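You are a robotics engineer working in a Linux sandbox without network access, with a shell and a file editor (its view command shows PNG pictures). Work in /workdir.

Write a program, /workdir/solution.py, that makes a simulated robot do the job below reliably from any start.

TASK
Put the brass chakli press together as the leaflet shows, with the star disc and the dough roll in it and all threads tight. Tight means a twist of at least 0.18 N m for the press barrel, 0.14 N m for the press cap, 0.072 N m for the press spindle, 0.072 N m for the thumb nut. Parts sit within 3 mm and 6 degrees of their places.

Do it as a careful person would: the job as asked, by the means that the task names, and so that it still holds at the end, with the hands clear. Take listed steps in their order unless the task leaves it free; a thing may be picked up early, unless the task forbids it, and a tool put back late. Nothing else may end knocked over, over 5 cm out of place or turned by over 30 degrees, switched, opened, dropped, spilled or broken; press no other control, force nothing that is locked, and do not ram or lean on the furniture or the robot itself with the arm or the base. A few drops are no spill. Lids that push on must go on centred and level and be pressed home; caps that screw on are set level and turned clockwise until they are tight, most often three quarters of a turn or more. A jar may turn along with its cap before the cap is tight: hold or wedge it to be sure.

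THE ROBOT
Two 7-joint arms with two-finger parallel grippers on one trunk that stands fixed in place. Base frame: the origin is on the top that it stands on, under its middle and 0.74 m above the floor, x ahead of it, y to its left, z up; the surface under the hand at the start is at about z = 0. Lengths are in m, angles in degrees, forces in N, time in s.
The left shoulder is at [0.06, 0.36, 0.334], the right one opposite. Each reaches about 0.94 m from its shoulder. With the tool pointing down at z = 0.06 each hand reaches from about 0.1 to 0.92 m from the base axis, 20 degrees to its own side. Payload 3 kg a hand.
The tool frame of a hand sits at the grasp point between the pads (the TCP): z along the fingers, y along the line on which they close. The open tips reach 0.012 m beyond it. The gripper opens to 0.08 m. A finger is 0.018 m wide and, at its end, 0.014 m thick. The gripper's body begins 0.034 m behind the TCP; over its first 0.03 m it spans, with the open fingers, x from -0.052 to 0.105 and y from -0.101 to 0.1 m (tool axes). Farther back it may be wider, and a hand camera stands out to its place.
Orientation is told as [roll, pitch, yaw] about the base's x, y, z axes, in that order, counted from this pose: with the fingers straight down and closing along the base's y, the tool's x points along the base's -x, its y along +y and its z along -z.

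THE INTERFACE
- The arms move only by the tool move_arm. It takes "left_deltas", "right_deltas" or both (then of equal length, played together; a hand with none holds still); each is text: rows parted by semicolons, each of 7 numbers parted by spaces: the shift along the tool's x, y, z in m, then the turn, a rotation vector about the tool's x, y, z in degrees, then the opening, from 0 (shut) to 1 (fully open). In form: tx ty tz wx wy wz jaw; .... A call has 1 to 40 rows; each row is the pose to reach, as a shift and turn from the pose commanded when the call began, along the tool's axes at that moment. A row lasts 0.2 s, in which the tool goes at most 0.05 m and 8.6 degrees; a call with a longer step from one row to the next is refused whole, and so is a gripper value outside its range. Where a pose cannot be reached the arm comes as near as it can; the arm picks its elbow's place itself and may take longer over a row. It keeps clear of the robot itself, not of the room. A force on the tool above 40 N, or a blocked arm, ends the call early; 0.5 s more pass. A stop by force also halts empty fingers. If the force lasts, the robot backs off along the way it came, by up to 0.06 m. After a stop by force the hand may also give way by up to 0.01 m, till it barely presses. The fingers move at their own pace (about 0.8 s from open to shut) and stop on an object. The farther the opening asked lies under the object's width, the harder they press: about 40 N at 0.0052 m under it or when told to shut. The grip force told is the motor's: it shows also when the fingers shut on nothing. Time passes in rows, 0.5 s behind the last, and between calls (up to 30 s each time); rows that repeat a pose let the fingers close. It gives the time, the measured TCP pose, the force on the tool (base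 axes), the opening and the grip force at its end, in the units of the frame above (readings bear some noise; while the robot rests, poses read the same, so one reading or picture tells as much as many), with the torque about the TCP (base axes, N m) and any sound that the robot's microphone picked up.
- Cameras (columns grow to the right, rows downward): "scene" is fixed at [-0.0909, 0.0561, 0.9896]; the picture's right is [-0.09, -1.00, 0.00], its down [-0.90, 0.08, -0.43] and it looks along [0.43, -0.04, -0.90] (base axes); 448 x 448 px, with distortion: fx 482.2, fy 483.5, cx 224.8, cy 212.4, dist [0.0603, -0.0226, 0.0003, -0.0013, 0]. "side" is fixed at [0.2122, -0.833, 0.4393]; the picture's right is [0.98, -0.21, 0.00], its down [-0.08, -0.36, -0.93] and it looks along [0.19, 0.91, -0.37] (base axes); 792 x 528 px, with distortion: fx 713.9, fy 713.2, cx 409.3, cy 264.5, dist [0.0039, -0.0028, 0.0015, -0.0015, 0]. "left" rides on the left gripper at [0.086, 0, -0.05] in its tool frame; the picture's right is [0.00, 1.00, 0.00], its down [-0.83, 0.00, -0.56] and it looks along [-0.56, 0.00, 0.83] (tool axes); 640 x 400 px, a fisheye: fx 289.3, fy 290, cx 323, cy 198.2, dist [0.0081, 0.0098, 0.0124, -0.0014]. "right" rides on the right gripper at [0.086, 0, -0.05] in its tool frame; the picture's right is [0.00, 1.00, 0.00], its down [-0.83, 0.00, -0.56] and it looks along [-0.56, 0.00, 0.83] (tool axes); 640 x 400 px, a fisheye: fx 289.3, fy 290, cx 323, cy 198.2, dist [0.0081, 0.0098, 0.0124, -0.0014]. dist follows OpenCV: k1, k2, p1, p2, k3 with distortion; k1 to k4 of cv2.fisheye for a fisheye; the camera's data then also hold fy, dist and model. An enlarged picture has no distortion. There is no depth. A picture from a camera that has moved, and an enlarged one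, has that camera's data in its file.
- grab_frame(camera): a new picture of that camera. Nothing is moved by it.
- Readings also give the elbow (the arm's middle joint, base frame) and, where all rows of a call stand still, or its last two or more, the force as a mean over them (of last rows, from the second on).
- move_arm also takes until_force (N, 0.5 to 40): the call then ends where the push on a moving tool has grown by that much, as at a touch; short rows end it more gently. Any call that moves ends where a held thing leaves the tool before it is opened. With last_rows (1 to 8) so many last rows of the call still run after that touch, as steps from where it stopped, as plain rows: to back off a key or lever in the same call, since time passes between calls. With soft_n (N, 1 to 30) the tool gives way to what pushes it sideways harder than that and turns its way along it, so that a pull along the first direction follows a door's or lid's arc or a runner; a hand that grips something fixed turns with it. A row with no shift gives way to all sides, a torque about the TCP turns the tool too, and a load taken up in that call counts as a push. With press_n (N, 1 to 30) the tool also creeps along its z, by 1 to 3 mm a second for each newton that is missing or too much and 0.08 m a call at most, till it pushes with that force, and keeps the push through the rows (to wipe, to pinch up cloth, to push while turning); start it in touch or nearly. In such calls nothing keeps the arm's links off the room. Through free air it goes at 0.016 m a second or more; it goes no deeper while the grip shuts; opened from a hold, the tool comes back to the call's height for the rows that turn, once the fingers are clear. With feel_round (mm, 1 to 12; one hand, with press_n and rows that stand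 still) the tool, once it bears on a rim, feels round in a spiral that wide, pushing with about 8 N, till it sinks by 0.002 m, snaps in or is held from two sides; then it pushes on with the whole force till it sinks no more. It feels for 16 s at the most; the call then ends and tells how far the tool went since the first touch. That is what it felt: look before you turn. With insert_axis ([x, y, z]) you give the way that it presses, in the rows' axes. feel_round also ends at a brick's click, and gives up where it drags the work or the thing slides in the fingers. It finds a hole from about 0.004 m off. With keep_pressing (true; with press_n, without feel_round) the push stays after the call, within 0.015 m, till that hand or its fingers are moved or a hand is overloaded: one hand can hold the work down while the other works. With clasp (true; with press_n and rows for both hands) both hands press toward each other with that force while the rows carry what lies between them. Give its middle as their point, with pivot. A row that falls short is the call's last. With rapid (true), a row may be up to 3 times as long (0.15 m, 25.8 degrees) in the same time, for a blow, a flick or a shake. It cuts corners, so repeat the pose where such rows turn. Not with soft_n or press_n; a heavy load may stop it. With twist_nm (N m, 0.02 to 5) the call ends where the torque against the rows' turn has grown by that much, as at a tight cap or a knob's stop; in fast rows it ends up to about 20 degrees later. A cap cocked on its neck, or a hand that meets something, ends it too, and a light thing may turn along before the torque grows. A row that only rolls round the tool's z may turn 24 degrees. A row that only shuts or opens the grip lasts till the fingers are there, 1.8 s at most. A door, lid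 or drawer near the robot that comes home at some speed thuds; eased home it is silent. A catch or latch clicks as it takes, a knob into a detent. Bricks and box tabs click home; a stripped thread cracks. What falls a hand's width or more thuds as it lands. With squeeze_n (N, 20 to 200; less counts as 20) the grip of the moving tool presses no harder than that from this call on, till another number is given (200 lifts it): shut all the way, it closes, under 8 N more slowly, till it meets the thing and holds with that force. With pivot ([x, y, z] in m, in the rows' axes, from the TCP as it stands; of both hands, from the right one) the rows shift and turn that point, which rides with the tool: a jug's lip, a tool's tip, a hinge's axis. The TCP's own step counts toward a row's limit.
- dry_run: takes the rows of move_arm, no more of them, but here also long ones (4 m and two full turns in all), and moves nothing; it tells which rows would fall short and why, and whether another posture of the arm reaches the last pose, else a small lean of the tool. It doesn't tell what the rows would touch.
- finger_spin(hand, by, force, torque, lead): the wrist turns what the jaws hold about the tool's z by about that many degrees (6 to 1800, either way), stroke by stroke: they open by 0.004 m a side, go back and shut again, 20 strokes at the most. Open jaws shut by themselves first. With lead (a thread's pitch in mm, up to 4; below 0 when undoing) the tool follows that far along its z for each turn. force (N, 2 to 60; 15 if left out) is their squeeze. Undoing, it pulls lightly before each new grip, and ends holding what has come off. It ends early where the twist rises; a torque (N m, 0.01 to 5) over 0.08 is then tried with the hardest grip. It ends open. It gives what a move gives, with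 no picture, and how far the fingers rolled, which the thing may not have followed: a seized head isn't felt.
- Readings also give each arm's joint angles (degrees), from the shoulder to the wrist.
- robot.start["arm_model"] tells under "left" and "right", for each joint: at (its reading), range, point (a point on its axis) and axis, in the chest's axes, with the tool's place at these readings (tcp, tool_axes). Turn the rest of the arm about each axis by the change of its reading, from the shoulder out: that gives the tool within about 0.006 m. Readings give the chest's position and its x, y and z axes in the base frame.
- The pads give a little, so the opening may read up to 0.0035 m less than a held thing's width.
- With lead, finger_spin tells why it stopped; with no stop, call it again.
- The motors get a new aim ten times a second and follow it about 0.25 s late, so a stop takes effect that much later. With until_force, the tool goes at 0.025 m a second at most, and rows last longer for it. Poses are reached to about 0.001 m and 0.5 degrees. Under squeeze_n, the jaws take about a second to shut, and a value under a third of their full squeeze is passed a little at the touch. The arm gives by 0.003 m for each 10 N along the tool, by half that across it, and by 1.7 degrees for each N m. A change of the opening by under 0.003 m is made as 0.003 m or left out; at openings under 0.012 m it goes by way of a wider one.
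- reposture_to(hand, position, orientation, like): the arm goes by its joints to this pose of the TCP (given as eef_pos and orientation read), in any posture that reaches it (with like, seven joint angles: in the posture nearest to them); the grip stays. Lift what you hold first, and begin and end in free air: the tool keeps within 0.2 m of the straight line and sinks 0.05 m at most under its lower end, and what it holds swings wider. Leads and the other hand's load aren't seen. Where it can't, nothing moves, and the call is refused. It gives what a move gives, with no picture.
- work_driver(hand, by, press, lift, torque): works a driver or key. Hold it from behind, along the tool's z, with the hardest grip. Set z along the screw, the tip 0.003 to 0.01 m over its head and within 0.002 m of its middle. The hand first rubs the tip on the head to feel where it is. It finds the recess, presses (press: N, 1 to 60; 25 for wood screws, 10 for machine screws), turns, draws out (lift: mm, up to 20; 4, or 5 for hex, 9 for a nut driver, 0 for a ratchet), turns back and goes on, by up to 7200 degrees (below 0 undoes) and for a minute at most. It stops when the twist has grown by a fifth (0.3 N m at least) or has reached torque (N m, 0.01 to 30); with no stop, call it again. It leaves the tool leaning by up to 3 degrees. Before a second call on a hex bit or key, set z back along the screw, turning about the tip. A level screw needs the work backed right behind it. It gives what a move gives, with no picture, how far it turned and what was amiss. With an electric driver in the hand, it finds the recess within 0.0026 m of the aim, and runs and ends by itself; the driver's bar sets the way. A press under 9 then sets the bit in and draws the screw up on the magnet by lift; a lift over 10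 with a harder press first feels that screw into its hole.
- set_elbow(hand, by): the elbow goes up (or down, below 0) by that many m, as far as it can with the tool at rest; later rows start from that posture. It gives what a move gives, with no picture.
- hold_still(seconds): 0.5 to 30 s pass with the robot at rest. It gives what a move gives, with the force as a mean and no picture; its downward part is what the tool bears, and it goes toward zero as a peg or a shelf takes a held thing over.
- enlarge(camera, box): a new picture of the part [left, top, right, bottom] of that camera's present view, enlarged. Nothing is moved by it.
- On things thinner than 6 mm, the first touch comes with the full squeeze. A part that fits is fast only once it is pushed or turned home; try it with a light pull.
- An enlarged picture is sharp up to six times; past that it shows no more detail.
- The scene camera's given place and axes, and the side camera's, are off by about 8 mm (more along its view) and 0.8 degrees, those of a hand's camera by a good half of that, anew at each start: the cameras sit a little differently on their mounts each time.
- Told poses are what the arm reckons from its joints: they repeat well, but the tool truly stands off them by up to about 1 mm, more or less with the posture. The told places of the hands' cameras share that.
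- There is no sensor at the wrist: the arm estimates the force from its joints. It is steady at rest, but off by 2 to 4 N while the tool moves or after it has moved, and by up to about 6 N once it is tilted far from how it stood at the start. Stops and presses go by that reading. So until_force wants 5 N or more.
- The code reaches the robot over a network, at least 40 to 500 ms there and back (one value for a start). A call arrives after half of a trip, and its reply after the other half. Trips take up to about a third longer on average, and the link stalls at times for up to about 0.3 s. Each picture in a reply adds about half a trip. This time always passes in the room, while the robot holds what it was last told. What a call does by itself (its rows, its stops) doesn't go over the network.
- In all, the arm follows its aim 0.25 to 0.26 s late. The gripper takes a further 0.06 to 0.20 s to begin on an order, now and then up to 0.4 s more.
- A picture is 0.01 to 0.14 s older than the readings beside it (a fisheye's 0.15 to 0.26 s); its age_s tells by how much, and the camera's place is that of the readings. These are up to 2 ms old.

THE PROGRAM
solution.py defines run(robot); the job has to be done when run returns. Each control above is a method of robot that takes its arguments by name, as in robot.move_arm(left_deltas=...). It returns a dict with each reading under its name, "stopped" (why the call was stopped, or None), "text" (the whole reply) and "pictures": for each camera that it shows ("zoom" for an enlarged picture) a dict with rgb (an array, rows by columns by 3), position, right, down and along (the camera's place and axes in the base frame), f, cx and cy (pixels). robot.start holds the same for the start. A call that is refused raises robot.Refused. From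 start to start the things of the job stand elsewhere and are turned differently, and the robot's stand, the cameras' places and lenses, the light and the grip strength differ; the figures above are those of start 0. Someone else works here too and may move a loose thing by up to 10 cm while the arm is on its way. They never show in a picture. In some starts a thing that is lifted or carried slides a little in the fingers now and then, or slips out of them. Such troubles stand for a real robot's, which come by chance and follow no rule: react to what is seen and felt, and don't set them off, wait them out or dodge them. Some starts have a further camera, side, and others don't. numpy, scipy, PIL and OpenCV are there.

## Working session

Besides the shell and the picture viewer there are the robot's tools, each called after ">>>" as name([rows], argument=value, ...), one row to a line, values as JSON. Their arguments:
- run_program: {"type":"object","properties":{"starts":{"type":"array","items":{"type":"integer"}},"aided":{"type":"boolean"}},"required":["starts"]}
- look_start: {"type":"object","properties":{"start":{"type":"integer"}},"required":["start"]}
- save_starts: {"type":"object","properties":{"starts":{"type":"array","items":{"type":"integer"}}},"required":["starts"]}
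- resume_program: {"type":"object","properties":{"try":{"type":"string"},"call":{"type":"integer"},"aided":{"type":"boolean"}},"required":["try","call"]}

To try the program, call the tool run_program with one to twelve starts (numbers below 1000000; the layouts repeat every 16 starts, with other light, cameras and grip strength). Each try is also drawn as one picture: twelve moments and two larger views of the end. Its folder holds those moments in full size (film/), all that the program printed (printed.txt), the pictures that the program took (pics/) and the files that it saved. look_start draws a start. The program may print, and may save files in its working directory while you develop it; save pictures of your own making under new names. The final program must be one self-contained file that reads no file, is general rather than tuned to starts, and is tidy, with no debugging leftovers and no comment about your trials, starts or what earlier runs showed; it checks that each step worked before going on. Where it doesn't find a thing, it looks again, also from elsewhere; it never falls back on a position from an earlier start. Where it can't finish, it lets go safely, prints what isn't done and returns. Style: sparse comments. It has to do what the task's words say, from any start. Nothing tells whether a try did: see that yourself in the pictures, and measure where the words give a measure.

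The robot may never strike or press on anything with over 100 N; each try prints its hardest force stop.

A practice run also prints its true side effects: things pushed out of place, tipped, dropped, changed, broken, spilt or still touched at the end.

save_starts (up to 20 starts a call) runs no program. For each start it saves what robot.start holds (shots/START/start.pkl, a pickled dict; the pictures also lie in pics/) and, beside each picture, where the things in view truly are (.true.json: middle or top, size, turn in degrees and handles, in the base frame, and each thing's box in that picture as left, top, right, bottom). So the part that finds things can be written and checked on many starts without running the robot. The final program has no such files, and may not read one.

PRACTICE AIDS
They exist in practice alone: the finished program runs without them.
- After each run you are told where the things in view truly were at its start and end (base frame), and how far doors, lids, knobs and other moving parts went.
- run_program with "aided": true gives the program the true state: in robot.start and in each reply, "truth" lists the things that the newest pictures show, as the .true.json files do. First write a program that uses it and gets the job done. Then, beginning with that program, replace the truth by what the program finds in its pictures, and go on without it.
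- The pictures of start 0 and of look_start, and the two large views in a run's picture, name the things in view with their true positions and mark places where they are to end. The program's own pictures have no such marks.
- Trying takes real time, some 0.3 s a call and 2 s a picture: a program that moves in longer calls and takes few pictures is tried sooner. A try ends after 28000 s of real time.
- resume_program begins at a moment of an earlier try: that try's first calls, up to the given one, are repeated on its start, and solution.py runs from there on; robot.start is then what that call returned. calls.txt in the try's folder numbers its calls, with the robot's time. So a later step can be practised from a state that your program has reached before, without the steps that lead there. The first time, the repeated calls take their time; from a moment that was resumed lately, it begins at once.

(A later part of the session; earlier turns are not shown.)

```bash
cd /workdir && cat src/f_find.py src/g_motion.py
```

```text
# ---------------------------------------------------------------- finding things in wide views

class Plan:
    """The table top seen from above, as a grid on which the views vote."""

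    def __init__(self, views, low, high, cell):
        self.views, self.low, self.cell = views, np.array(low), cell
        axes = [np.arange(a, b, cell) for a, b in zip(low, high)]
        self.grid = np.stack(np.meshgrid(*axes, indexing="ij"), axis=-1)
        self.layers = {}

    def layer(self, tint, z, blind=None):
        """How well the views agree that the tint fills each cell at this height."""
        if (tint, z) not in self.layers:
            points = np.column_stack([self.grid.reshape(-1, 2), np.full(self.grid[..., 0].size, z)])
            total, count = np.zeros(len(points)), np.zeros(len(points))
            for view in self.views:
                pixels = view.project(points)
                seen = view.inside(pixels, 1)
                seen[seen] = ~hidden(view, points[seen])
                if tint == "bare":
                    value = np.maximum(*(sample(likeness(view, t), pixels[seen]) for t in ("white", "brass")))
                else:
                    value = sample(likeness(view, tint), pixels[seen])
                total[seen] += value
                count[seen] += 1
            agreed = (total / np.maximum(count, 1)) ** 3 * (count >= min(2, len(self.views)))
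            if blind is not None:
                agreed *= blind.distance(points) > 0.004
            self.layers[tint, z] = agreed.reshape(self.grid.shape[:2]).astype(np.float32)
        return self.layers[tint, z]

    def match(self, shape, where, heights, tint, band, blind=None):
        """For each cell, how well a shape set there is filled inside and free around."""
        n = int(np.ceil((norm(apply(where, shape.points)[:, :2]).max() + band) / self.cell))
        patch = np.stack(np.meshgrid(*[np.arange(-n, n + 1) * self.cell] * 2, indexing="ij"), axis=-1)
        score, inner, outer = [], 0, 0
        for z in heights:
            local = apply(inverse(where), np.dstack([patch, np.full(patch.shape[:2], z)]))
            filled = shape.distance(local) < 0.3 * self.cell
            if shape.bore:
                filled &= norm(local[..., :2]) > 0.019
            around = cv2.distanceTransform(np.uint8(~filled), cv2.DIST_L2, 3) * self.cell
            free = (around > 1.1 * self.cell) & (around < band + self.cell)
            score.append((self.layer(tint, z, blind), filled, free))
            inner, outer = inner + filled.sum(), outer + free.sum()
        return sum(cv2.filter2D(layer, -1, np.float32(filled / max(inner, 1) - 0.8 * free / max(outer, 1)),
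                                borderType=cv2.BORDER_CONSTANT) for layer, filled, free in score)

    def peaks(self, scores, poses, count, apart):
        best, which = np.max(scores, axis=0), np.argmax(scores, axis=0)
        found = []
        for _ in range(count):
            cell = np.unravel_index(best.argmax(), best.shape)
            if best[cell] < 0.12:
                break
            found.append((best[cell], shift(*self.grid[cell]) @ poses[which[cell]]))
            best[norm(self.grid - self.grid[cell]) < apart] = -1
        return found


FLAT = ((0.03, 0.03, 0.0005), (0.05, 0.05, 10))


def find_furniture(views):
    """The leaflet on its easel and the two boards."""
    plan = Plan(views, (0.05, -0.55), (0.75, 0.6), 6 * MM)
    poses = [turn(EZ, yaw) for yaw in range(-30, 31, 3)]
    found = plan.peaks([plan.match(LEAFLET, p, [0.002], "bare", 0.02) for p in poses], poses, 2, 0.05)
    leaflets = [fit(Thing(LEAFLET, where), views, 2 * COARSE, FLAT, 1 * MM) for _, where in found]
    if not leaflets:
        raise Trouble("the leaflet is not in sight")
    leaflet = max(leaflets, key=lambda t: t.quality)
    plan.layers.clear()
    poses = [turn(EZ, yaw) for yaw in range(-90, 90, 5)]
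    scores = [plan.match(BOARD, p, [0.006], "bare", 0.015, leaflet) for p in poses]
    boards = [max((fit(Thing(BOARD, where @ turn(EZ, yaw)), views, 1.5 * COARSE, FLAT, 1 * MM) for yaw in (0, 90)),
                  key=lambda t: t.quality) for _, where in plan.peaks(scores, poses, 2, 0.2)]
    return leaflet, boards


def ground(boards, points):
    """The height of whatever flat top lies under the points."""
    points = np.array(points, float)
    points[..., 2] = BOARD.height / 2
    return BOARD.height * np.any([np.zeros(points.shape[:-1], bool)] + [b.distance(points) < 0 for b in boards], axis=0)


def filling(thing, views, tint):
    """The mean likeness of a tint inside a thing's silhouette."""
    inner = np.vstack([p[::7] * 0.75 + 0.25 * p.mean(axis=0) for p in thing.shape.pieces[:thing.shape.bright]])
    if thing.shape.bore:
        inner[:, :2] = unit(inner[:, :2]) * 0.025
    points = apply(thing.where, inner)
    values = []
    for view in views:
        pixels = view.project(points)
        seen = view.inside(pixels) & ~hidden(view, points)
        for cover in masks(view, thing.shape):
            seen &= outside(pixels, *cover) > 0
        values += list(sample(likeness(view, tint), pixels[seen]))
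    return np.mean(values) if values else 0.0


def judge(thing, views):
    """Weighs a fit's edges by how well its colour suits the part."""
    suits = ramp(filling(thing, views, thing.shape.tint), 0.2, 0.8)
    if thing.shape is CRANK:
        knob = Thing(KNOB, thing.where)
        suits *= 0.5 + 0.5 * ramp(filling(knob, views, "knob") - 0.3 * filling(knob, views, "white"), 0.0, 0.25)
    return replace(thing, quality=thing.quality * suits)


def candidates(plan, shape, leaflet, boards, count=3):
    """Fits of a part at the likeliest places, for each way in which it can rest."""
    found = []
    rests = shape.rests()
    lifts = [0.004] * len(rests)
    if shape is DISC:
        rests, lifts = [rests[0]] * 2, [0.004, BOARD.height + PEDESTAL.height]
    if shape is SPINDLE:
        lifts[0] = BOARD.height
    for rest, lift in zip(rests, lifts):
        on_axis = shape.turned and abs(rest[2, 2]) > 0.99
        poses = [shift(z=lift) @ turn(EZ, yaw) @ rest for yaw in ([0] if on_axis else range(0, 360, 15))]
        top = apply(poses[0], shape.points)[:, 2].max()
        heights = [z for z in (0.005, 0.011, 0.017, 0.023, 0.032, 0.044, 0.06, 0.08, 0.1) if lift < z < top]
        if shape is SPINDLE and on_axis:
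            heights = [z for z in heights if z > 0.05]
        tint = "crank" if shape is CRANK else shape.tint
        scores = [plan.match(shape, p, heights, tint, 0.006, leaflet) for p in poses]
        peaks = plan.peaks(scores, poses, count + 2 * (shape is DISC) + on_axis, 0.025)
        for score, where in peaks:
            if score > 0.5 * peaks[0][0]:
                thing = Thing(shape, where)
                ways = [thing] + [thing.turned(EZ, 180)] * (shape is CRANK)
                found += [refit(way, plan.views, boards) for way in ways]
    return found


def refit(thing, views, boards):
    near = sorted(views, key=lambda v: norm(v.camera[:3, 3] - thing.middle))
    near = [v for v in near if v.inside(v.project(thing.middle), 5) and not hidden(v, thing.middle[None])[0]][:4]
    thing = judge(fit(thing, near, COARSE, (0.01, 15), 0.7 * MM, 60), near)
    points = apply(thing.where, thing.shape.points)
    air = np.min(points[:, 2] - ground(boards, points))
    afloat = abs(air) > 0.005 and not (thing.shape is DISC and abs(air - PEDESTAL.height) < 0.004)
    return replace(thing, quality=thing.quality * (0.5 if afloat else 1) * (len(near) > 1))


def overlap(a, b):
    """How deep two things stand in each other."""
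    if norm(a.middle - b.middle) > a.shape.reach + b.shape.reach:
        return 0.0
    if norm(a.middle - b.middle) < 0.014:
        return np.inf
    return -min(x.distance(np.vstack([apply(y.where, y.shape.points[::5]), y.middle])).min() for x, y in ((a, b), (b, a)))


def choose(found, wanted, known=()):
    """The best fits that do not stand in each other, as many of each shape as wanted."""
    chosen = []
    for thing in sorted(found, key=lambda t: -t.quality * t.shape.reach ** 0.15):
        room = wanted.count(thing.shape) > sum(t.shape is thing.shape for t in chosen)
        if room and thing.quality > 0.25 and all(overlap(thing, t) < 0.004 for t in [*chosen, *known]):
            chosen.append(thing)
    return chosen


# ---------------------------------------------------------------- keeping clear

def hand_balls(gap):
    """The gripper as balls (x, y, z, radius) in the tool's frame; the pads come first."""
    half = gap / 2 / MM
    pads = [(x, side * (half + y), z, 3) for side in (-1, 1) for x in (-6, 0, 6) for y in (3, 11) for z in (9, 2, -5)]
    rest = [(x, side * (half + y), z, 7) for side in (-1, 1) for x in (-4, 4)
            for y, z in ((13, -13), (15, -21), (10, -29), (20, -29))]
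    rest += [(x, y, -44, 10) for x in (-12, 12) for y in range(-91, 92, 14)]
    rest += [(x, y, z, 18) for y in range(-84, 85, 21) for z in (-55, -78, -100)
             for x in (np.interp(abs(y), (16, 84), (-34, -12)), np.interp(abs(y), (40, 84), (17, 11)))]
    rest += [(93, 0, -61, 25), (62, 0, -78, 12), (42, 0, -85, 12), (-40, 35, -135, 28), (-40, -35, -135, 28)]
    return np.array(pads + rest) * MM


PAD_BALLS = 36
POST = np.array([(0.02, 0, 0.04, 0.07), (0.035, 0, 0.09, 0.05)] + [(0, 0, z, 0.045) for z in np.arange(0.12, 0.9, 0.04)])


def between(points, radii, balls):
    squares = np.sum(points ** 2, -1)[..., None] + np.sum(balls[:, :3] ** 2, -1) - 2 * points @ balls[:, :3].T
    return (np.sqrt(np.maximum(squares, 0)) - balls[:, 3]).min(axis=-1) - radii


class Room:
    """What is known to stand on the table, and the ways round it."""

    def __init__(self, hands):
        self.hands = hands
        self.leaflet = None
        self.boards, self.stands, self.things, self.press = [], [], [], []
        self.solid = np.vstack([POST] + [hand.arm.column for hand in hands])

    def clearance(self, points, radii, skip=(), floor=True):
        """The least distance of each set of balls from the table, the robot's trunk and all things."""
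        radii = np.broadcast_to(radii, points.shape[:-1])
        room = np.minimum(points[..., 2] - radii if floor else np.inf, between(points, radii, self.solid))
        if self.leaflet is not None:
            unseen_corner = np.maximum(0.38 - points[..., 0], 0.55 - np.abs(points[..., 1]))
            behind_leaflet = self.leaflet.middle[0] + 0.09 - points[..., 0]
            room = np.minimum(room, np.minimum(unseen_corner, behind_leaflet) - radii)
        for thing in [self.leaflet, *self.boards, *self.stands, *self.things, *self.press]:
            if thing is not None and thing.shape not in skip:
                near = norm(points - thing.middle) - radii < thing.shape.reach + 0.1
                room[near] = np.minimum(room[near], thing.distance(points[near]) - radii[near])
        return room.min(axis=-1)

    def tool_clearance(self, tools, gap, load=None, skip=()):
        balls = hand_balls(gap)
        if load is not None:
            points = apply(load.where, load.shape.points[::9])
            balls = np.vstack([balls, np.column_stack([points, np.zeros(len(points))])])
        tools = np.asarray(tools)
        return np.concatenate([self.clearance(balls[:, :3] @ part[:, :3, :3].transpose(0, 2, 1) + part[:, None, :3, 3],
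                                              balls[:, 3], skip) for part in np.array_split(tools, len(tools) // 200 + 1)])

    def arm_clearance(self, hand, postures, planning=False):
        """How far an arm stays from the room, itself and the other arm, which plans take as parked."""
        arm, other = hand.arm, hand.other
        idle = PARKED if planning else other.joints
        links, tools = arm.balls(postures), arm.forward(postures)
        balls = hand_balls(FULL_GAP)[PAD_BALLS::3]
        palm = balls[:, :3] @ tools[:, :3, :3].transpose(0, 2, 1) + tools[:, None, :3, 3]
        outer = arm.link_of > 3
        room = self.clearance(links[:, outer], arm.radii[outer])
        room = np.minimum(room, between(links, arm.radii, POST).min(axis=1))
        neighbour = np.vstack([np.c_[other.arm.balls(idle)[0], other.arm.radii],
                               np.c_[apply(other.arm.forward(idle)[0], balls[:, :3]), balls[:, 3]]])
        for points, radii in ((links, arm.radii), (palm, balls[:, 3])):
            room = np.minimum(room, between(points, radii, neighbour).min(axis=1) - 0.012)
        inner = slice(0, 10)
        own = norm(palm[:, :, None] - links[:, None, inner]) - balls[:, 3, None] - arm.radii[inner]
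        return np.minimum(room, own.min(axis=(1, 2)))

    def postures(self, hand, paths, near=None):
        """For each path of tool poses the easiest clear postures along it, and a cost (inf where there are none)."""
        paths = np.asarray(paths)
        q, cost = hand.arm.postures(paths[:, 0])
        kinds = cost.shape[1]
        q, cost = q.reshape(-1, 7), cost.ravel()
        if near is not None:
            cost = cost + norm((q - near) * (1, 1, 1, 1, 1, 1, 0.4)) / 150
        along = np.repeat(q[:, None], paths.shape[1], axis=1)
        for k in range(paths.shape[1]):
            live = np.flatnonzero(np.isfinite(cost))
            if len(live) == 0:
                break
            if k:
                along[live, k], reached = hand.arm.solve(paths[live // kinds, k], along[live, k - 1], rounds=8)
                fine = reached & (hand.arm.margin(along[live, k]).min(axis=1) > 2.5)
                cost[live] += np.where(fine, np.maximum(0, hand.arm.strain(along[live, k]) - cost[live]), np.inf)
            room = self.arm_clearance(hand, along[live, k], planning=True)
            cost[live] += np.where(room > 0.004, 1 - ramp(room, 0.004, 0.03), np.inf)
        best = cost.reshape(-1, kinds).argmin(axis=1) + kinds * np.arange(len(paths))
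        return along[best], cost[best]

    def passable(self, hand, a, b, margin):
        count = int(np.abs(b - a).max() / 2.5) + 2
        postures = np.linspace(a, b, count)
        tools = hand.arm.forward(postures)
        places = tools[:, :3, 3]
        needed = np.minimum(margin + 0.1 * norm(places - places[0]), margin + 0.1 * norm(places - places[-1]))
        return bool(np.all(self.tool_clearance(tools, hand.opening, hand.load) >= np.minimum(needed, 0.025))
                    and np.all(self.arm_clearance(hand, postures) >= min(margin, 0.002)))

    def route(self, hand, goal):
        """Postures that lead to the goal without a touch, by the shortest of some ways."""
        start = hand.joints
        ends = hand.arm.forward(np.array([start, goal]))
        margin = min(0.008, self.tool_clearance(ends, hand.opening, hand.load).min() - 0.002,
                     self.arm_clearance(hand, np.array([start, goal])).min() - 0.002)
        if self.passable(hand, start, goal, margin):
            return [goal]
        stops = []
        for q, tool in zip((start, goal), ends):
            raised = np.array([shift(z=rise) @ tool for rise in (0.05, 0.12, 0.22)])
            found, reached = hand.arm.solve(raised, np.tile(q, (3, 1)), 0.5, 20)
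            stops.append([q] + list(found[reached]))
        middle = ends[:, :3, 3].mean(axis=0)
        spots = [(x, y, z) for x in (0.3, 0.42) for y in (middle[1], *ends[:, 1, 3]) for z in (0.3, 0.42)]
        found, cost = self.postures(hand, [[pointing_down(spot, 0)] for spot in spots])
        overhead = [np.append(q[0, :6], (start[6] + goal[6]) / 2) for q in found[np.isfinite(cost)]]
        overhead.append(PARKED)
        ways = [[start, a, *via, b, goal] for a in stops[0] for b in stops[1] for via in [[]] + [[q] for q in overhead]]
        tested = {}
        for way in sorted(ways, key=lambda w: sum(d + 25 * (d > 0) for d in np.abs(np.diff(w, axis=0)).max(axis=1))):
            legs = [(a, b) for a, b in zip(way, way[1:]) if a is not b]
            for a, b in legs:
                if (id(a), id(b)) not in tested:
                    tested[id(a), id(b)] = self.passable(hand, a, b, margin)
                if not tested[id(a), id(b)]:
                    break
            else:
                return [b for _, b in legs]
        raise Trouble(f"no clear way for the {hand.name} arm")

    def drive(self, hand, goal):
        if np.abs(goal - hand.joints).max() > (3.0 if goal is PARKED else 0.3):
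            for posture in self.route(hand, goal):
                hand.repose(posture)

    def travel(self, hand, goal):
        self.drive(hand.other, PARKED)
        self.drive(hand, goal)

    def look(self, hand, points, margin):
        holders = [t for t in self.stands if t.shape is HOLDER]
        return hand.look(points, margin, [*self.things, *self.press, *holders])

    def circle(self, hand, tools, swing):
        """Two clear postures at the lowest of some tool poses, with the wrist rolled between them, or None."""
        paths = np.array([[tool @ turn(EZ, roll) for roll in (0, swing / 2, swing)] for tool in tools])
        near = self.tool_clearance(paths.reshape(-1, 4, 4), hand.opening, hand.load)
        paths = paths[near.reshape(-1, 3).min(axis=1) > 0.012]
        if len(paths):
            postures, cost = self.postures(hand, paths, hand.joints)
            if np.isfinite(cost.min()):
                return postures[np.argmin(cost + 20 * paths[:, 0, 2, 3]), [0, 2]]
        return None

    def vantage(self, hand, eyes, target):
        """The easiest clear posture in which the camera looks at the target from one of the given places."""
        tools = np.array([frame(eye, np.subtract(target, eye)) @ turn(EZ, roll) @ turn(EX, -10) @ inverse(LENS)
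                          for eye in eyes for roll in range(0, 360, 30)])
        tools = tools[self.tool_clearance(tools, hand.opening, hand.load) > 0.02]
        if len(tools):
            found, cost = self.postures(hand, tools[:, None], hand.joints)
            cost = cost + (angle(tools[:, :3, 2], -EZ) / 45) ** 2
            if np.isfinite(cost.min()):
                return found[cost.argmin(), 0]
        raise Trouble(f"the {hand.name} camera cannot get to look there")
```

```bash
cd /workdir && cat src/h_grips.py src/i_job.py
```

```text
# ---------------------------------------------------------------- choosing grips

@dataclass(eq=False)
class Grip:
    """The tool on a part: turned round the part's axis, then slanted off it about the closing line."""
    where: np.ndarray
    width: float
    around: float
    slant: float
    cost: float


def grips(width, height, slants=(0,), backs=(0,), arounds=range(0, 360, 15), x=0):
    return [Grip(shift(x * MM, 0, height * MM) @ turn(EZ, around) @ turn(EY, slant) @ pose(axes=TOOL_DOWN)
                 @ shift(z=-back * MM), width * MM, around, slant, back / 6)
            for around in arounds for slant in slants for back in backs]


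def either_way(low, high):
    return [sign * slant for slant in range(low, high + 1, 5) for sign in (-1, 1)]


WORKING_GRIPS = {
    DISC: grips(48, 8), BARREL: grips(50, 78), DOUGH: grips(39.5, 48), PISTON: grips(14, 35), CAP: grips(22, 28.5),
    SPINDLE: grips(18, 79), CRANK: grips(20, 14, arounds=(0, 180)), NUT: grips(23, 14.5), RING: grips(58, 14),
}
RIGHTING_GRIPS = {
    BARREL: grips(50, 74, either_way(25, 70)) + grips(50, 16, either_way(110, 155)),
    DOUGH: grips(40.5, 31, either_way(0, 75)),
    PISTON: grips(14, 24, either_way(0, 110), (0, 3, 6)),
    CAP: grips(58, 7, either_way(0, 180), (0, 3, 6)),
    SPINDLE: grips(18, 76, either_way(25, 75), (0, 3, 6)),
    CRANK: grips(17.5, 30, either_way(0, 130), (0, 3, 6), x=60),
    NUT: grips(23, 9, either_way(0, 180), (0, 3, 6)),
    DISC: [], RING: grips(58, 7, either_way(0, 180), (0, 3, 6)),
}
MAY_LEAN = {BARREL: 5, DOUGH: 10, PISTON: 25, CAP: 25, SPINDLE: 0, CRANK: 20, NUT: 20, RING: 20}
APPROACH = 0.05


@dataclass
class Pick:
    cost: float
    grip: Grip
    opening: float
    hand: Hand = None
    postures: np.ndarray = None


def tidy_frame(thing):
    """Gives a round part the frame whose x points highest, so that grips square to the table are among its grips."""
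    if not thing.shape.turned:
        return thing
    where = thing.where
    if thing.shape is DOUGH and where[2, 2] < -0.5:
        where = flipped(thing).where
    return replace(thing, where=frame(where[:3, 3], where[:3, 2], EZ if abs(where[2, 2]) < 0.97 else EX))


def flipped(thing):
    middle = shift(z=thing.shape.height / 2)
    return replace(thing, where=thing.where @ middle @ turn(EX, 180) @ inverse(middle))


def clear_picks(room, thing, choice):
    """The grips that the open hand can get to without a touch, the best first."""
    choice = [g for g in choice if (thing.where @ g.where)[2, 2] < -0.45 and abs((thing.where @ g.where)[2, 1]) < 0.55]
    picks = []
    for spare, extra in ((0.016, 0.0), (0.008, 0.8)):
        for width in {g.width for g in choice}:
            group, opening = [g for g in choice if g.width == width], min(width + spare, FULL_GAP)
            tools = np.array([thing.where @ g.where for g in group])
            near = room.tool_clearance(tools, opening)
            live = np.flatnonzero(near > 0.0012)
            for back in (0.015, 0.03, APPROACH):
                if len(live):
                    near[live] = np.minimum(near[live], room.tool_clearance(tools[live] @ shift(z=-back), opening))
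            picks += [Pick(g.cost + extra + 2 * (1 - ramp(d, 0.001, 0.007)) + 3 * abs(t[2, 1]) + (t[2, 2] + 1), g, opening)
                      for g, d, t in zip(group, near, tools) if d > 0.0012]
    return sorted(picks, key=lambda p: p.cost)


def reachable_picks(room, thing, picks, hands, busy):
    """The picks with the hand and the postures for each, the best first."""
    found = []
    for hand in hands if picks else ():
        tools = [thing.where @ p.grip.where for p in picks]
        postures, costs = room.postures(hand, [[t @ shift(z=-APPROACH), t, shift(z=0.07) @ t] for t in tools])
        found += [replace(p, cost=p.cost + cost + 0.5 * (hand is not busy), hand=hand, postures=q)
                  for p, q, cost in zip(picks, postures, costs) if np.isfinite(cost)]
    return sorted(found, key=lambda p: p.cost)


def grounded(shape, where):
    """The same pose with the part's middle over the origin and its lowest point at z = 0."""
    middle = apply(where, shape.middle)
    return shift(-middle[0], -middle[1], -apply(where, shape.points)[:, 2].min()) @ where


def way_to_set_down(shape, grip, tilt):
    """The pose nearest to a tilt at which the part can be let go with the hand clear of a flat top, and its lean."""
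    balls = hand_balls(min(grip.width + 0.016, FULL_GAP))
    for leaning in range(0, MAY_LEAN[shape] + 1, 5):
        where = grounded(shape, turn(EY, -np.sign(grip.slant) * (tilt + leaning)) @ turn(EZ, -grip.around))
        tool = where @ grip.where
        if tool[2, 2] < -0.4 and np.min(apply(tool, balls[:, :3])[:, 2] - balls[:, 3]) > 0.002:
            return where, leaning
    return None, np.inf


def free_spots(room, shape):
    """Level places with room round them to set a part down and take it again from above."""
    spots = np.array([(x, y, 0.0) for x in np.arange(0.17, 0.45, 0.02) for y in np.arange(-0.36, 0.37, 0.02)])
    spread = norm((shape.points - shape.middle)[:, :2]).max()
    rim = np.array([(np.cos(a), np.sin(a), 0) for a in np.linspace(0, 2 * np.pi, 12, endpoint=False)])
    heights = ground(room.boards, spots[:, None] + (spread + 0.008) * rim)
    spots[:, 2] = heights[:, 0]
    space = room.clearance(spots[:, None] + (0, 0, 0.02), 0.0, [BOARD, shape], floor=False) - spread
    keep = (np.ptp(heights, axis=1) == 0) & (space > 0.02)
    return spots[keep], 2 * (1 - ramp(space[keep], 0.02, 0.07))


def plan_set_down(room, pick, thing, where):
    """Where on the table the held part is best set down in that pose: the place, the postures and a cost."""
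    spots, costs = free_spots(room, thing.shape)
    costs = costs + 4 * norm(spots - thing.middle) + 6 * np.maximum(0, norm(spots[:, :2] - (0.3, 0)) - 0.15)
    order = np.argsort(costs)[:36]
    places = np.array([pose(spots[k]) @ turn(EZ, yaw) @ where for k in order for yaw in range(0, 360, 30)])
    if not len(places):
        return None, None, np.inf
    tools = places @ pick.grip.where
    near = np.minimum(*(room.tool_clearance(tools @ shift(z=-back), pick.opening, skip=[thing.shape]) for back in (0, APPROACH)))
    start = thing.where @ pick.grip.where
    swing = norm(rotvec(start[:3, :3].T @ tools[:, :3, :3]))
    costs = np.where(near > 0.0015, np.repeat(costs[order], 12) + 2 * (1 - ramp(near, 0.002, 0.012)) + 0.3 * swing, np.inf)
    costs = costs.reshape(-1, 12)
    best = [12 * spot + yaw for yaw in range(12) for spot in np.argsort(costs[:, yaw])[[0, len(costs) // 4]]
            if np.isfinite(costs[spot, yaw])]
    if not best:
        return None, None, np.inf
    paths = [[shift(z=0.04) @ tools[k], tools[k], tools[k] @ shift(z=-APPROACH)] for k in best]
    postures, strain = room.postures(pick.hand, paths, pick.postures[-1])
    total = costs.ravel()[best] + strain
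    return places[best[total.argmin()]], postures[total.argmin()], total.min()


def plan_righting(room, thing, hands, busy):
    """A pick and a place that leave the part upright, or else on its side if it stands on its head."""
    things = [thing] + [tidy_frame(flipped(thing))] * int(thing.shape is DOUGH and abs(thing.where[2, 2]) < 0.5)
    for tilt in (0, 90)[:1 + int(lean(thing.where) > 120)]:
        found = []
        for variant in things:
            picks, ways = clear_picks(room, variant, RIGHTING_GRIPS[thing.shape]), {}
            for pick in picks:
                ways[pick.grip], leaning = way_to_set_down(thing.shape, pick.grip, tilt)
                pick.cost += leaning / 8
            picks = sorted((p for p in picks if np.isfinite(p.cost)), key=lambda p: p.cost)
            picks = picks[:8] + picks[8:72:4]
            found += [(p, variant, ways[p.grip]) for p in reachable_picks(room, variant, picks, hands, busy)]
        plans = []
        for pick, variant, where in sorted(found, key=lambda f: f[0].cost)[:10]:
            place, postures, cost = plan_set_down(room, pick, variant, where)
            if np.isfinite(cost):
                plans.append((pick.cost + cost, variant, pick, place, postures))
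            if len(plans) == 3:
                break
        if plans:
            return min(plans, key=lambda p: p[0])[1:]
    raise Trouble(f"the {thing.shape.name} cannot be taken where it lies")


# ---------------------------------------------------------------- the job

LOOSE = (DISC, BARREL, DOUGH, PISTON, CAP, SPINDLE, CRANK, NUT)
SURVEY_EYES = ((0.33, 0.42, 0.44), (0.5, 0.22, 0.44), (0.3, 0.02, 0.44))
ON_TABLE = ((0.02, 0.02, 0.0003), 0.05)


def spot_ring(views, low, high):
    """The likeliest place of the empty ring in each view, with a score."""
    found = []
    for view in views:
        plan = Plan([view], low, high, 3 * MM)
        found += plan.peaks([plan.match(RING, np.eye(4), [0.007], "brass", 0.006)], [np.eye(4)], 1, 0.03)
    return found


def variants(thing):
    """Other ways in which a part could lie and look much the same from afar."""
    shape, foot = thing.shape, thing.points[:, 2].min()
    if shape in (NUT, CRANK):
        rests = [(rest, yaw) for rest in shape.rests()
                 for yaw in ([0] if shape.turned and abs(rest[2, 2]) > 0.99 else range(0, 360, 60 if shape.turned else 180))]
        base = shift(*thing.middle[:2], foot) @ turn(EZ, heading(thing.where))
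        return [thing] + [Thing(shape, base @ turn(EZ, yaw) @ rest) for rest, yaw in rests]
    return [thing]


class Job:
    def __init__(self, robot):
        readings = dict(robot.start)
        self.hands = [Hand(robot, name, readings) for name in HANDS]
        self.hands[0].other, self.hands[1].other = self.hands[::-1]
        self.room = Room(self.hands)
        self.busy = None

    # ---- getting to know the table

    def clear_the_view(self):
        for hand in self.hands:
            hand.opening = FULL_GAP
            hand.move(shift(z=max(0.0, 0.38 - hand.tool[2, 3])) @ hand.tool, pace=0.04)
        for hand in sorted(self.hands, key=lambda h: -h.side * h.tool[1, 3]):
            self.room.drive(hand, PARKED)

    def survey(self, hand, wide=None):
        views, target = [], (0.3, hand.side * 0.22, 0)
        for x, y, z in SURVEY_EYES:
            self.room.travel(hand, self.room.vantage(hand, [np.array((x, hand.side * y, z))], target))
            hand.rest()
            views.append(hand.look(target, 0.25))
            if wide is not None:
                wide.append(hand.look(target, 1.0))
        return views

    def calibrate(self, hand, far):
        """Learns how the camera sits on the hand from views of the ring."""
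        seen = spot_ring(far, (0.1, -0.3), (0.46, 0.36))
        if not seen:
            raise Trouble("the ring is not in sight")
        place, views = max(seen, key=lambda s: s[0])[1][:3, 3], []
        for offset in ((0.03, hand.side * 0.07, 0.24), (0, 0, 0.125)):
            postures, cost = self.room.postures(hand, [[pointing_down(place + offset, -hand.side * 90)]])
            if not np.isfinite(cost[0]):
                raise Trouble(f"the {hand.name} hand cannot get over the ring")
            for roll in (-90, 0, 90)[::1 if not views else -1]:
                self.room.travel(hand, np.append(postures[0, 0, :6], hand.arm.easy[6] + roll))
                hand.rest()
                views.append(hand.look(place + (0, 0, 0.007), 0.05))
            seen = [where[:3, 3] for score, where in spot_ring(views, place[:2] - 0.06, place[:2] + 0.06) if score > 0.6]
            if len(seen) < len(views):
                raise Trouble("the ring is not where it was")
            place = np.mean(seen, axis=0)
        hand.mount = np.eye(4)
        ring = fit(Thing(RING, pose(place)), views, np.r_[12 * MM, COARSE], ON_TABLE, 0.15 * MM, calibrate=True)
        ring = fit(Thing(RING_FACE, ring.where), views, FINE[2:], ON_TABLE, 0.15 * MM, calibrate=True)
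        if ring.quality < 0.55:
            raise Trouble("the views of the ring do not agree")
        return Thing(RING, ring.where, ring.quality)

    def take_stock(self, views, shapes):
        room = self.room
        plan = Plan(views, (0.07, -0.5), (0.56, 0.56), 2.5 * MM)
        found = [c for shape in shapes for c in candidates(plan, shape, room.leaflet, room.boards)]
        chosen = choose(found, [*shapes, DISC, DISC], room.press)
        discs = sorted((t for t in chosen if t.shape is DISC), key=lambda t: -open_centre(t, views))
        for k, disc in enumerate(discs):
            if k or open_centre(disc, views) < 0.4:
                disc.shape = SPARE
        room.things = [tidy_frame(t) for t in chosen]

    def get_to_know(self):
        room, near, wide = self.room, [], []
        self.clear_the_view()
        for hand in self.hands:
            views = self.survey(hand, wide)
            learn_colours(hand, views)
            room.press = [self.calibrate(hand, views)]
            near += views
            self.busy = hand
        room.leaflet, room.boards = find_furniture(wide)
        self.take_stock(near, LOOSE)
        for thing in room.things:
            foot = shift(*thing.where[:2, 3], BOARD.height)
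            if thing.shape in (DISC, SPARE) and thing.where[2, 3] > 0.017:
                room.stands.append(Thing(PEDESTAL, foot))
            if thing.shape is SPINDLE and lean(thing.where) < 10:
                room.stands.append(Thing(HOLDER, foot))

    # ---- taking things

    def known(self, shape):
        for thing in self.room.things:
            if thing.shape is shape:
                return thing
        raise Trouble(f"the {shape.name} has not been found")

    def note(self, thing):
        self.room.things = [t for t in self.room.things if t.shape is not thing.shape] + [thing]
        return thing

    def views_from(self, hand, postures, points, margin):
        self.busy, views = hand, []
        for posture in postures:
            self.room.travel(hand, posture)
            hand.rest()
            views.append(self.room.look(hand, points(), margin))
        return views

    def close_views(self, hand, thing):
        room = self.room
        poses = [pointing_down((*thing.middle[:2], thing.top + rise), yaw)
                 for rise in (0.07, 0.12) for yaw in range(0, 360, 40)]
        postures = room.circle(hand, poses, 100)
        if postures is None:
            eyes = thing.middle + np.vstack([ring_of(8, 0.1, 0.17), ring_of(8, 0.12, 0.26)])
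            first = room.vantage(hand, eyes, thing.middle)
            taken = (hand.arm.forward(first)[0] @ LENS)[:3, 3]
            postures = first, room.vantage(hand, eyes[norm((eyes - taken)[:, :2]) > 0.1], thing.middle)
        return self.views_from(hand, postures, lambda: thing.points[::5], 0.022)

    def inspect(self, hand, thing):
        views = self.close_views(hand, thing)
        fits = [judge(fit(t, views, np.r_[COARSE, FINE[4:]], (0.01, 20)), views) for t in variants(thing)]
        best = max(fits, key=lambda t: t.quality)
        if best.quality < 0.3:
            raise Trouble(f"the {thing.shape.name} is not where it was")
        if best.shape is BARREL and bead_lead(best, views) < 1:
            best = flipped(best)
        return self.note(tidy_frame(best)), views

    def plan_pick(self, thing, hands):
        """A working grip if the part stands fit for one, else a plan to right it."""
        if lean(thing.where) < 35:
            picks = clear_picks(self.room, thing, WORKING_GRIPS[thing.shape])
            picks = reachable_picks(self.room, thing, picks[:24], hands, self.busy)
            if picks:
                return thing, picks[0], None, None
        return plan_righting(self.room, thing, hands, self.busy)

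    def pick_up(self, thing, pick, views):
        room, hand, shape = self.room, pick.hand, thing.shape
        hand.jaws(pick.opening)
        room.travel(hand, pick.postures[0])
        self.busy = hand
        hand.rest()
        view = room.look(hand, thing.points[::5], 0.012)
        again = fit(thing, [view], FINE, (0.002, 1))
        if again.quality < 0.3 or norm(again.middle - thing.middle) > 0.003:
            raise Trouble(f"the {shape.name} is not where it was")
        thing = fit(thing, [view, *views[-2:]], FINE[2:], (0.002, 2))
        if hand.creep(thing.where @ pick.grip.where):
            hand.move(hand.tool @ shift(z=-APPROACH))
            raise Trouble(f"the hand met something on its way to the {shape.name}")
        hand.jaws(pick.grip.width - 0.0025 if shape is DOUGH else 0)
        hand.rest()
        if abs(hand.gap - pick.grip.width + 0.001) > 0.004:
            hand.jaws(pick.opening)
            hand.move(hand.tool @ shift(z=-APPROACH))
            raise Trouble(f"the {shape.name} was missed")
        hand.load = thing.moved(inverse(hand.tool))
        hand.load.where[1, 3] -= apply(hand.load.where, pick.grip.where[:3, 3])[1]
        room.things = [t for t in room.things if t.shape is not shape]
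        hand.move(shift(z=0.012) @ hand.tool, pace=0.006)
        hand.move(shift(z=0.058) @ hand.tool, pace=0.015)

    def measure_load(self, hand, views):
        views = [v.from_tool() for v in views]
        load = fit(hand.load, views, np.r_[COARSE[1:4], FINE[1:]], ((0.004, 0.001, 0.004), (0.7, 5, 0.7)), 0.05 * MM)
        if load.quality < 0.25:
            raise Trouble(f"the {load.shape.name} is not in the hand as it was")
        hand.load = load

    def let_go(self, hand, spare=0.014):
        thing = hand.load.moved(hand.tool)
        hand.jaws(hand.gap + spare)
        hand.load = None
        return thing

    def set_down(self, hand, place, postures):
        room, shape = self.room, hand.load.shape
        room.travel(hand, postures[0])
        hand.rest()
        self.measure_load(hand, [room.look(hand, hand.load.moved(hand.tool).points[::5], 0.012)])
        hand.creep(shift(z=0.6 * MM) @ place @ inverse(hand.load.where), 6.0)
        thing = self.let_go(hand)
        hand.move(hand.tool @ shift(z=-APPROACH), pace=0.015)
        axis = thing.where[:3, 2]
        upright = thing.turned(np.cross(axis, EZ), angle(axis, EZ) * (axis[2] > 0.7))
        self.note(tidy_frame(upright.moved(shift(z=ground(room.boards, thing.middle) - upright.points[:, 2].min()))))

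    def fetch(self, shape):
        """Ends with the part lifted in a working grip."""
        for _ in range(4):
            hand = self.plan_pick(self.known(shape), self.hands)[1].hand
            hand.jaws(FULL_GAP)
            thing, views = self.inspect(hand, self.known(shape))
            thing, pick, place, postures = self.plan_pick(thing, self.hands)
            if pick.hand is not hand:
                pick.hand.jaws(FULL_GAP)
                thing, views = self.inspect(pick.hand, thing)
                thing, pick, place, postures = self.plan_pick(thing, [pick.hand])
            self.pick_up(thing, pick, views)
            if place is None:
                return pick.hand
            self.set_down(pick.hand, place, postures)
        raise Trouble(f"the {shape.name} will not stand upright")

    # ---- building

    def press_top(self):
        """The upper part of what is built so far, as one thing whose origin lies on the table."""
        press = self.room.press
        outer = [t for t in press if t.shape in (RING, BARREL, CAP, SPINDLE)]
        top = outer[-1]
        if len(outer) == 1:
            return Thing(RING if len(press) == 1 else FULL_RING, top.where)
        return Thing(stack([(t.shape, t.where[2, 3]) for t in outer]), shift(*top.where[:2, 3]))

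    def holding(self, hand, foot, yaw):
        """The tool pose that holds the load upright with its foot at a point."""
        local = inverse(hand.load.where)
        return pose(foot) @ turn(EZ, yaw - heading(local @ pose(axes=TOOL_DOWN))) @ local

    def place_press(self, seen):
        for part in self.room.press:
            part.where[:2, 3] = seen.where[:2, 3]

    def aim(self, hand):
        """Brings the load over the press and measures both."""
        press, load = self.press_top(), hand.load
        depth = load.points[:, 2].max() - LENS[2, 3]
        radius = norm(load.shape.points[:, :2][load.shape.points[:, 2] < 0.02]).max() if load.shape.turned else 0.012
        rise = np.clip(depth * ((0.086 + 0.033) / (0.086 - radius) - 1), 0.04, 0.11)
        poses = [self.holding(hand, (*press.where[:2, 3], press.top + rise), yaw) for yaw in range(0, 360, 20)]
        upper = press.points[press.points[:, 2] > press.top - 0.04][::5]
        postures = self.room.circle(hand, poses, 120)
        if postures is None:
            raise Trouble(f"the {hand.name} hand cannot get over the press")
        views = self.views_from(hand, postures, lambda: np.vstack([upper, hand.load.moved(hand.tool).points[::5]]), 0.012)
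        self.measure_load(hand, views)
        seen = fit(press, views, np.r_[COARSE, FINE[3:]], ((0.01, 0.01, 0.001), 0.05), 0.15 * MM)
        if seen.quality < 0.3:
            raise Trouble("the press is not where it was")
        self.place_press(seen)
        return seen

    def lower(self, hand, height, yaw=None, force=8.0):
        yaw = heading(hand.tool @ pose(axes=TOOL_DOWN)) if yaw is None else yaw
        return hand.creep(self.holding(hand, (*self.room.press[-1].where[:2, 3], height), yaw), force)
```

```bash
cd /workdir && cat dev/mk.sh dev/dbg.py dev/e8.py dev/ed.py dev/lg.sh dev/offjob.py; cat dev/e7.py
```

```text
#!/bin/bash
cd /workdir; cat src/*.py dev/dbg.py "$@" > solution.py; python3 -m py_compile solution.py && date


# ---- development helpers (not part of the final program)
import pickle, time, os, sys
np.set_printoptions(precision=4, suppress=True, linewidth=220)
TRUTH = {}
CALLS = [0]
VIEWS = [0]
_call = Hand.call
def _logged(self, control, **a):
    CALLS[0] += 1
    try:
        r = _call(self, control, **a)
    except Trouble as e:
        log('   #%d %s REFUSED %s' % (CALLS[0], control, e)); raise
    for t in r.get('truth', []): TRUTH[t['name']] = t
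    if control not in ('enlarge', 'dry_run'):
        opts = {k: v for k, v in a.items() if not k.endswith('deltas') and k not in ('hand', 'position', 'orientation', 'like')}
        last = [v.split('; ') for k, v in a.items() if k.endswith('deltas')]
        last = '%d rows to %s' % (len(last[0]), ' '.join('%g' % round(float(x), 4 if i < 3 else 2) for i, x in enumerate(last[0][-1].split()))) if last else ''
        log('   #%d %s %s %s -> %s' % (CALLS[0], control, last, opts or '', state(self, r)), quiet=True)
    elif control == 'dry_run':
        log('   #%d dry_run %s' % (CALLS[0], r['text']), quiet=True)
    return r
Hand.call = _logged
_STD = ('eef_pos', 'orientation', 'contact_force', 'wrist_torque', 'finger_gap', 'grip_force', 'joint angles', 'elbow', 'mean force')
def state(h, r=None):
    L = h.readings; n = h.name
    extra = {k: v for k, v in (r or {}).items() if not k.endswith(_STD) and not k.startswith('chest') and 'joints allow' not in k and k not in ('time', 'text', 'truth', 'pictures', 'stopped')}
    return '%s t%.1f p%s o%s F%s Tz%.2f gap%.4f g%.0f q%s %s %s' % (n[0], L['time'], L[n+'_eef_pos'], L[n+'_orientation'], L[n+'_contact_force'], h.roll_torque, h.gap, L[n+'_grip_force'], [round(a) for a in L[n+'_joint angles']], ('STOP ' + L['stopped']) if L['stopped'] else '', extra or '')
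def log(*a, quiet=True):
    with open('log.txt', 'a') as f: print(*a, file=f)
    if not quiet: print(*a)
_look = Hand.look
def _saved_look(self, *a, **k):
    v = _look(self, *a, **k); VIEWS[0] += 1; v.number = VIEWS[0]
    pickle.dump(dict(rgb=cv2.imencode('.png', v.rgb)[1], f=v.f, centre=v.centre, hand=self.name, mount=self.mount, tool=v.tool, gap=v.gap, shades=v.shades, others=[(t.shape.name, t.where) for t in v.others], colours=self.colours, joints=self.joints, truth=dict(TRUTH), call=CALLS[0]), open('v%03d.pkl' % VIEWS[0], 'wb'))
    log('   #%d view %d' % (CALLS[0], VIEWS[0]))
    return v
Hand.look = _saved_look
def truth(name):
    return [t for n, t in TRUTH.items() if name in n and 'board' not in n and 'leaflet' not in n][0]
def make_hands(robot):
    for t in robot.start.get('truth', []): TRUTH[t['name']] = t
    readings = dict(robot.start)
    L, R = Hand(robot, 'left', readings), Hand(robot, 'right', readings)
    L.other, R.other = R, L
    return L, R
def best_q(h, T):
    q, s = h.arm.postures([T]); i = s[0].argmin()
    return q[0, i] if np.isfinite(s[0, i]) else None
SHAPES = {s.name: s for s in (RING, DISC, SPARE, BARREL, DOUGH, PISTON, CAP, SPINDLE, CRANK, NUT, BOARD, HOLDER, PEDESTAL, LEAFLET)}
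def desc(t):
    return '%-10s foot %s lean %.1f axis %s head %.1f q %.2f' % (t.shape.name, np.round(t.where[:3, 3]*1000, 1), lean(t.where), np.round(t.where[:3, 2], 3), heading(t.where), t.quality)
def _pack(t): return None if t is None else (t.shape.name, t.where.copy(), t.quality)
def _unpack(p): return None if p is None else Thing(SHAPES[p[0]], p[1], p[2])
def checkpoint(job, name):
    job.hands[0].rest(); r = job.room
    d = dict(call=CALLS[0], views=VIEWS[0], busy=job.busy and job.busy.name, leaflet=_pack(r.leaflet), truth=dict(TRUTH),
             lists={k: [_pack(t) for t in getattr(r, k)] for k in ('boards', 'stands', 'things', 'press')},
             extra={k: v for k, v in vars(job).items() if k not in ('hands', 'room', 'busy')},
             hands=[dict(mount=h.mount, colours=h.colours, opening=h.opening, load=_pack(h.load), arm=vars(h.arm), lens=h.lens, picture_size=h.picture_size, side=h.side) for h in job.hands])
    pickle.dump(d, open('state_%s.pkl' % name, 'wb')); log('CHECKPOINT', name, 'call', CALLS[0], 't', job.hands[0].readings['time'], quiet=False)
def restore(robot, run, name):
    d = pickle.load(open('/workdir/runs/%s/state_%s.pkl' % (run, name), 'rb'))
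    job = Job.__new__(Job); readings = dict(robot.start); job.hands = []
    for n, hd in zip(HANDS, d['hands']):
        h = Hand.__new__(Hand); vars(h).update(hd); h.robot, h.name, h.readings, h.load = robot, n, readings, _unpack(hd['load'])
        arm = Kinematics.__new__(Kinematics); vars(arm).update(hd['arm']); arm.link_of, arm.centres, arm.radii = arm._link_balls(); h.arm = arm; job.hands.append(h)
    job.hands[0].other, job.hands[1].other = job.hands[::-1]
    job.room = Room(job.hands); job.room.leaflet = _unpack(d['leaflet']); vars(job).update(d['extra'])
    for k, v in d['lists'].items(): setattr(job.room, k, [_unpack(p) for p in v])
    job.busy = job.hands[HANDS.index(d['busy'])]; CALLS[0], VIEWS[0] = d['call'], d['views']; TRUTH.update(d['truth'])
    return job
def _trace(cls, name):
    f = getattr(cls, name)
    def g(self, *a, **k):
        t0 = time.process_time(); log('>> %s %s' % (name, ' '.join(getattr(getattr(x, 'shape', None), 'name', '') or getattr(x, 'name', '') for x in a)))
        try: r = f(self, *a, **k)
        except Trouble as e: log('<< %s TROUBLE %s' % (name, e)); raise
        out = [x for x in (r if isinstance(r, tuple) else (r,)) if isinstance(x, (Thing, Pick))]
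        if name == 'measure_load': out = [a[0].load]
        if name == 'take_stock': out = self.room.things
        log('<< %s %.1fs %s' % (name, time.process_time()-t0, ('\n      ' if len(out) > 2 else ' | ').join(desc(x) if isinstance(x, Thing) else 'pick %s cost %.1f around %d slant %d open %.0f' % (x.hand.name, x.cost, x.grip.around, x.grip.slant, x.opening*1000) for x in out)))
        return r
    setattr(cls, name, g)
for _n in [n for n, f in vars(Job).items() if callable(f) and n not in ('__init__', 'known', 'note', 'holding', 'press_top', 'place_press', 'views_from', 'close_views')]: _trace(Job, _n)
_fit = fit
def fit(thing, views, *a, **k):
    r = _fit(thing, views, *a, **k)
    if sys._getframe(1).f_code.co_name not in ('refit', 'find_furniture', '<genexpr>', '<listcomp>'): log('      fit(%s) %s' % (sys._getframe(1).f_code.co_name, desc(r)))
    return r
def tell(h, *names):
    h.call('grab_frame', camera='scene') if 0 else h.look(h.tool[:3, 3] - (0, 0, 0.03), 0.07)
    for n in names:
        t = truth(n); log('  truth', {k: v for k, v in t.items() if k not in ('size', 'box')}, quiet=False)
def run(robot):
    job = restore(robot, '014_start12', 'dough'); room = job.room; h = job.busy
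    try: job.fetch(PISTON)
    except Trouble:
        h.step(shift(z=-0.05), pace=0.015); h.jaws(0.08)
        views = job.survey(job.hands[1]) + job.survey(job.hands[0]); job.take_stock(views, LOOSE[3:])
    h = job.fetch(PISTON); job.aim(h); checkpoint(job, 'piston_aimed')
    log('touch', job.lower(h, 0.098, force=5)); log('touch', job.lower(h, 0.075, force=5)); checkpoint(job, 'piston_in')
    job.let_go(h, 0.008); h.step(shift(z=-0.05), pace=0.015); h.rest(); tell(h, 'piston', 'dough')
    room.press.append(Thing(PISTON, room.press[0].where @ shift(z=0.0546))); checkpoint(job, 'piston')
    h = job.fetch(CAP); job.aim(h); checkpoint(job, 'cap_aimed')
    log('touch', job.lower(h, 0.098)); log('touch', job.lower(h, 0.08)); h.rest(); tell(h, 'cap', 'ring'); checkpoint(job, 'cap_on')
def sub(f, a, b, n=1):
    f='/workdir/'+f; s=open(f).read(); assert a in s, (f,a); open(f,'w').write(s.replace(a,b,n))
def cut(f, a, b, new):
    f='/workdir/'+f; s=open(f).read(); i=s.index(a); j=s.index(b,i) if b else len(s); open(f,'w').write(s[:i]+new+s[j:])
#!/bin/bash
# lg.sh RUN [from-pattern] : compact log
sed -n "/${2:-.}/,\$p" /workdir/runs/$1/log.txt | sed "s/{'head pan, tilt': [^]]*\]}\?//; s/hold_still  {'seconds': 0.5}/rest/; s/move_arm //" | grep -v "^>>\| rest -> \| view [0-9]*$" | cut -c1-${3:-200}
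exec(open('/workdir/dev/off.py').read())
import os; os.chdir('/tmp')
exec(open('/workdir/dev/dbg.py').read().replace("def desc(t)","def desc_(t)"))
def offjob(run, name, **joints):
    robot=types.SimpleNamespace(start={}); job=restore(robot,run,name)
    for h in job.hands: setq(h, np.array(joints.get(h.name,PARKED),float))
    return job
def setq(h,q):
    T=h.arm.forward(q)[0]; h.readings.update({h.name+'_joint angles':q,h.name+'_eef_pos':T[:3,3],h.name+'_orientation':Rotation.from_matrix(T[:3,:3]@TOOL_DOWN).as_euler('xyz',degrees=True),h.name+'_finger_gap':h.opening})
def views_of(run,job,nums):
    V,H=load(run,nums,hands={h.name:h for h in job.hands}); return V
def show(ims,cols=2,size=800): mont(ims,'/workdir/dev/v.png',cols,size,1.0)
def yaws(h):
    h.look(h.tool[:3, 3] - (0, 0, 0.03), 0.07); return 'ring %s %s barrel %s %s' % (truth('ring')['yaw'], truth('ring')['centre'], truth('barrel')['yaw'], truth('barrel')['foot_top_z'])
def run(robot):
    job = restore(robot, '010_start12', 'barrel_on'); room = job.room; h = job.busy
    print(h.arm.low, h.arm.high)
    def back():
        h.jaws(0.06); h.roll(h.arm.low[6] + 15 - h.joints[6]); h.jaws(0); h.rows([np.eye(4)] * 4, press_n=20)
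    for k in range(2):
        back(); h.roll(300, press_n=20); log(yaws(h))
    back()
    for k in range(20):
        h.roll(10, press_n=20)
        if k % 4 == 3: log(yaws(h))
    checkpoint(job, 'barrel_tight')
```

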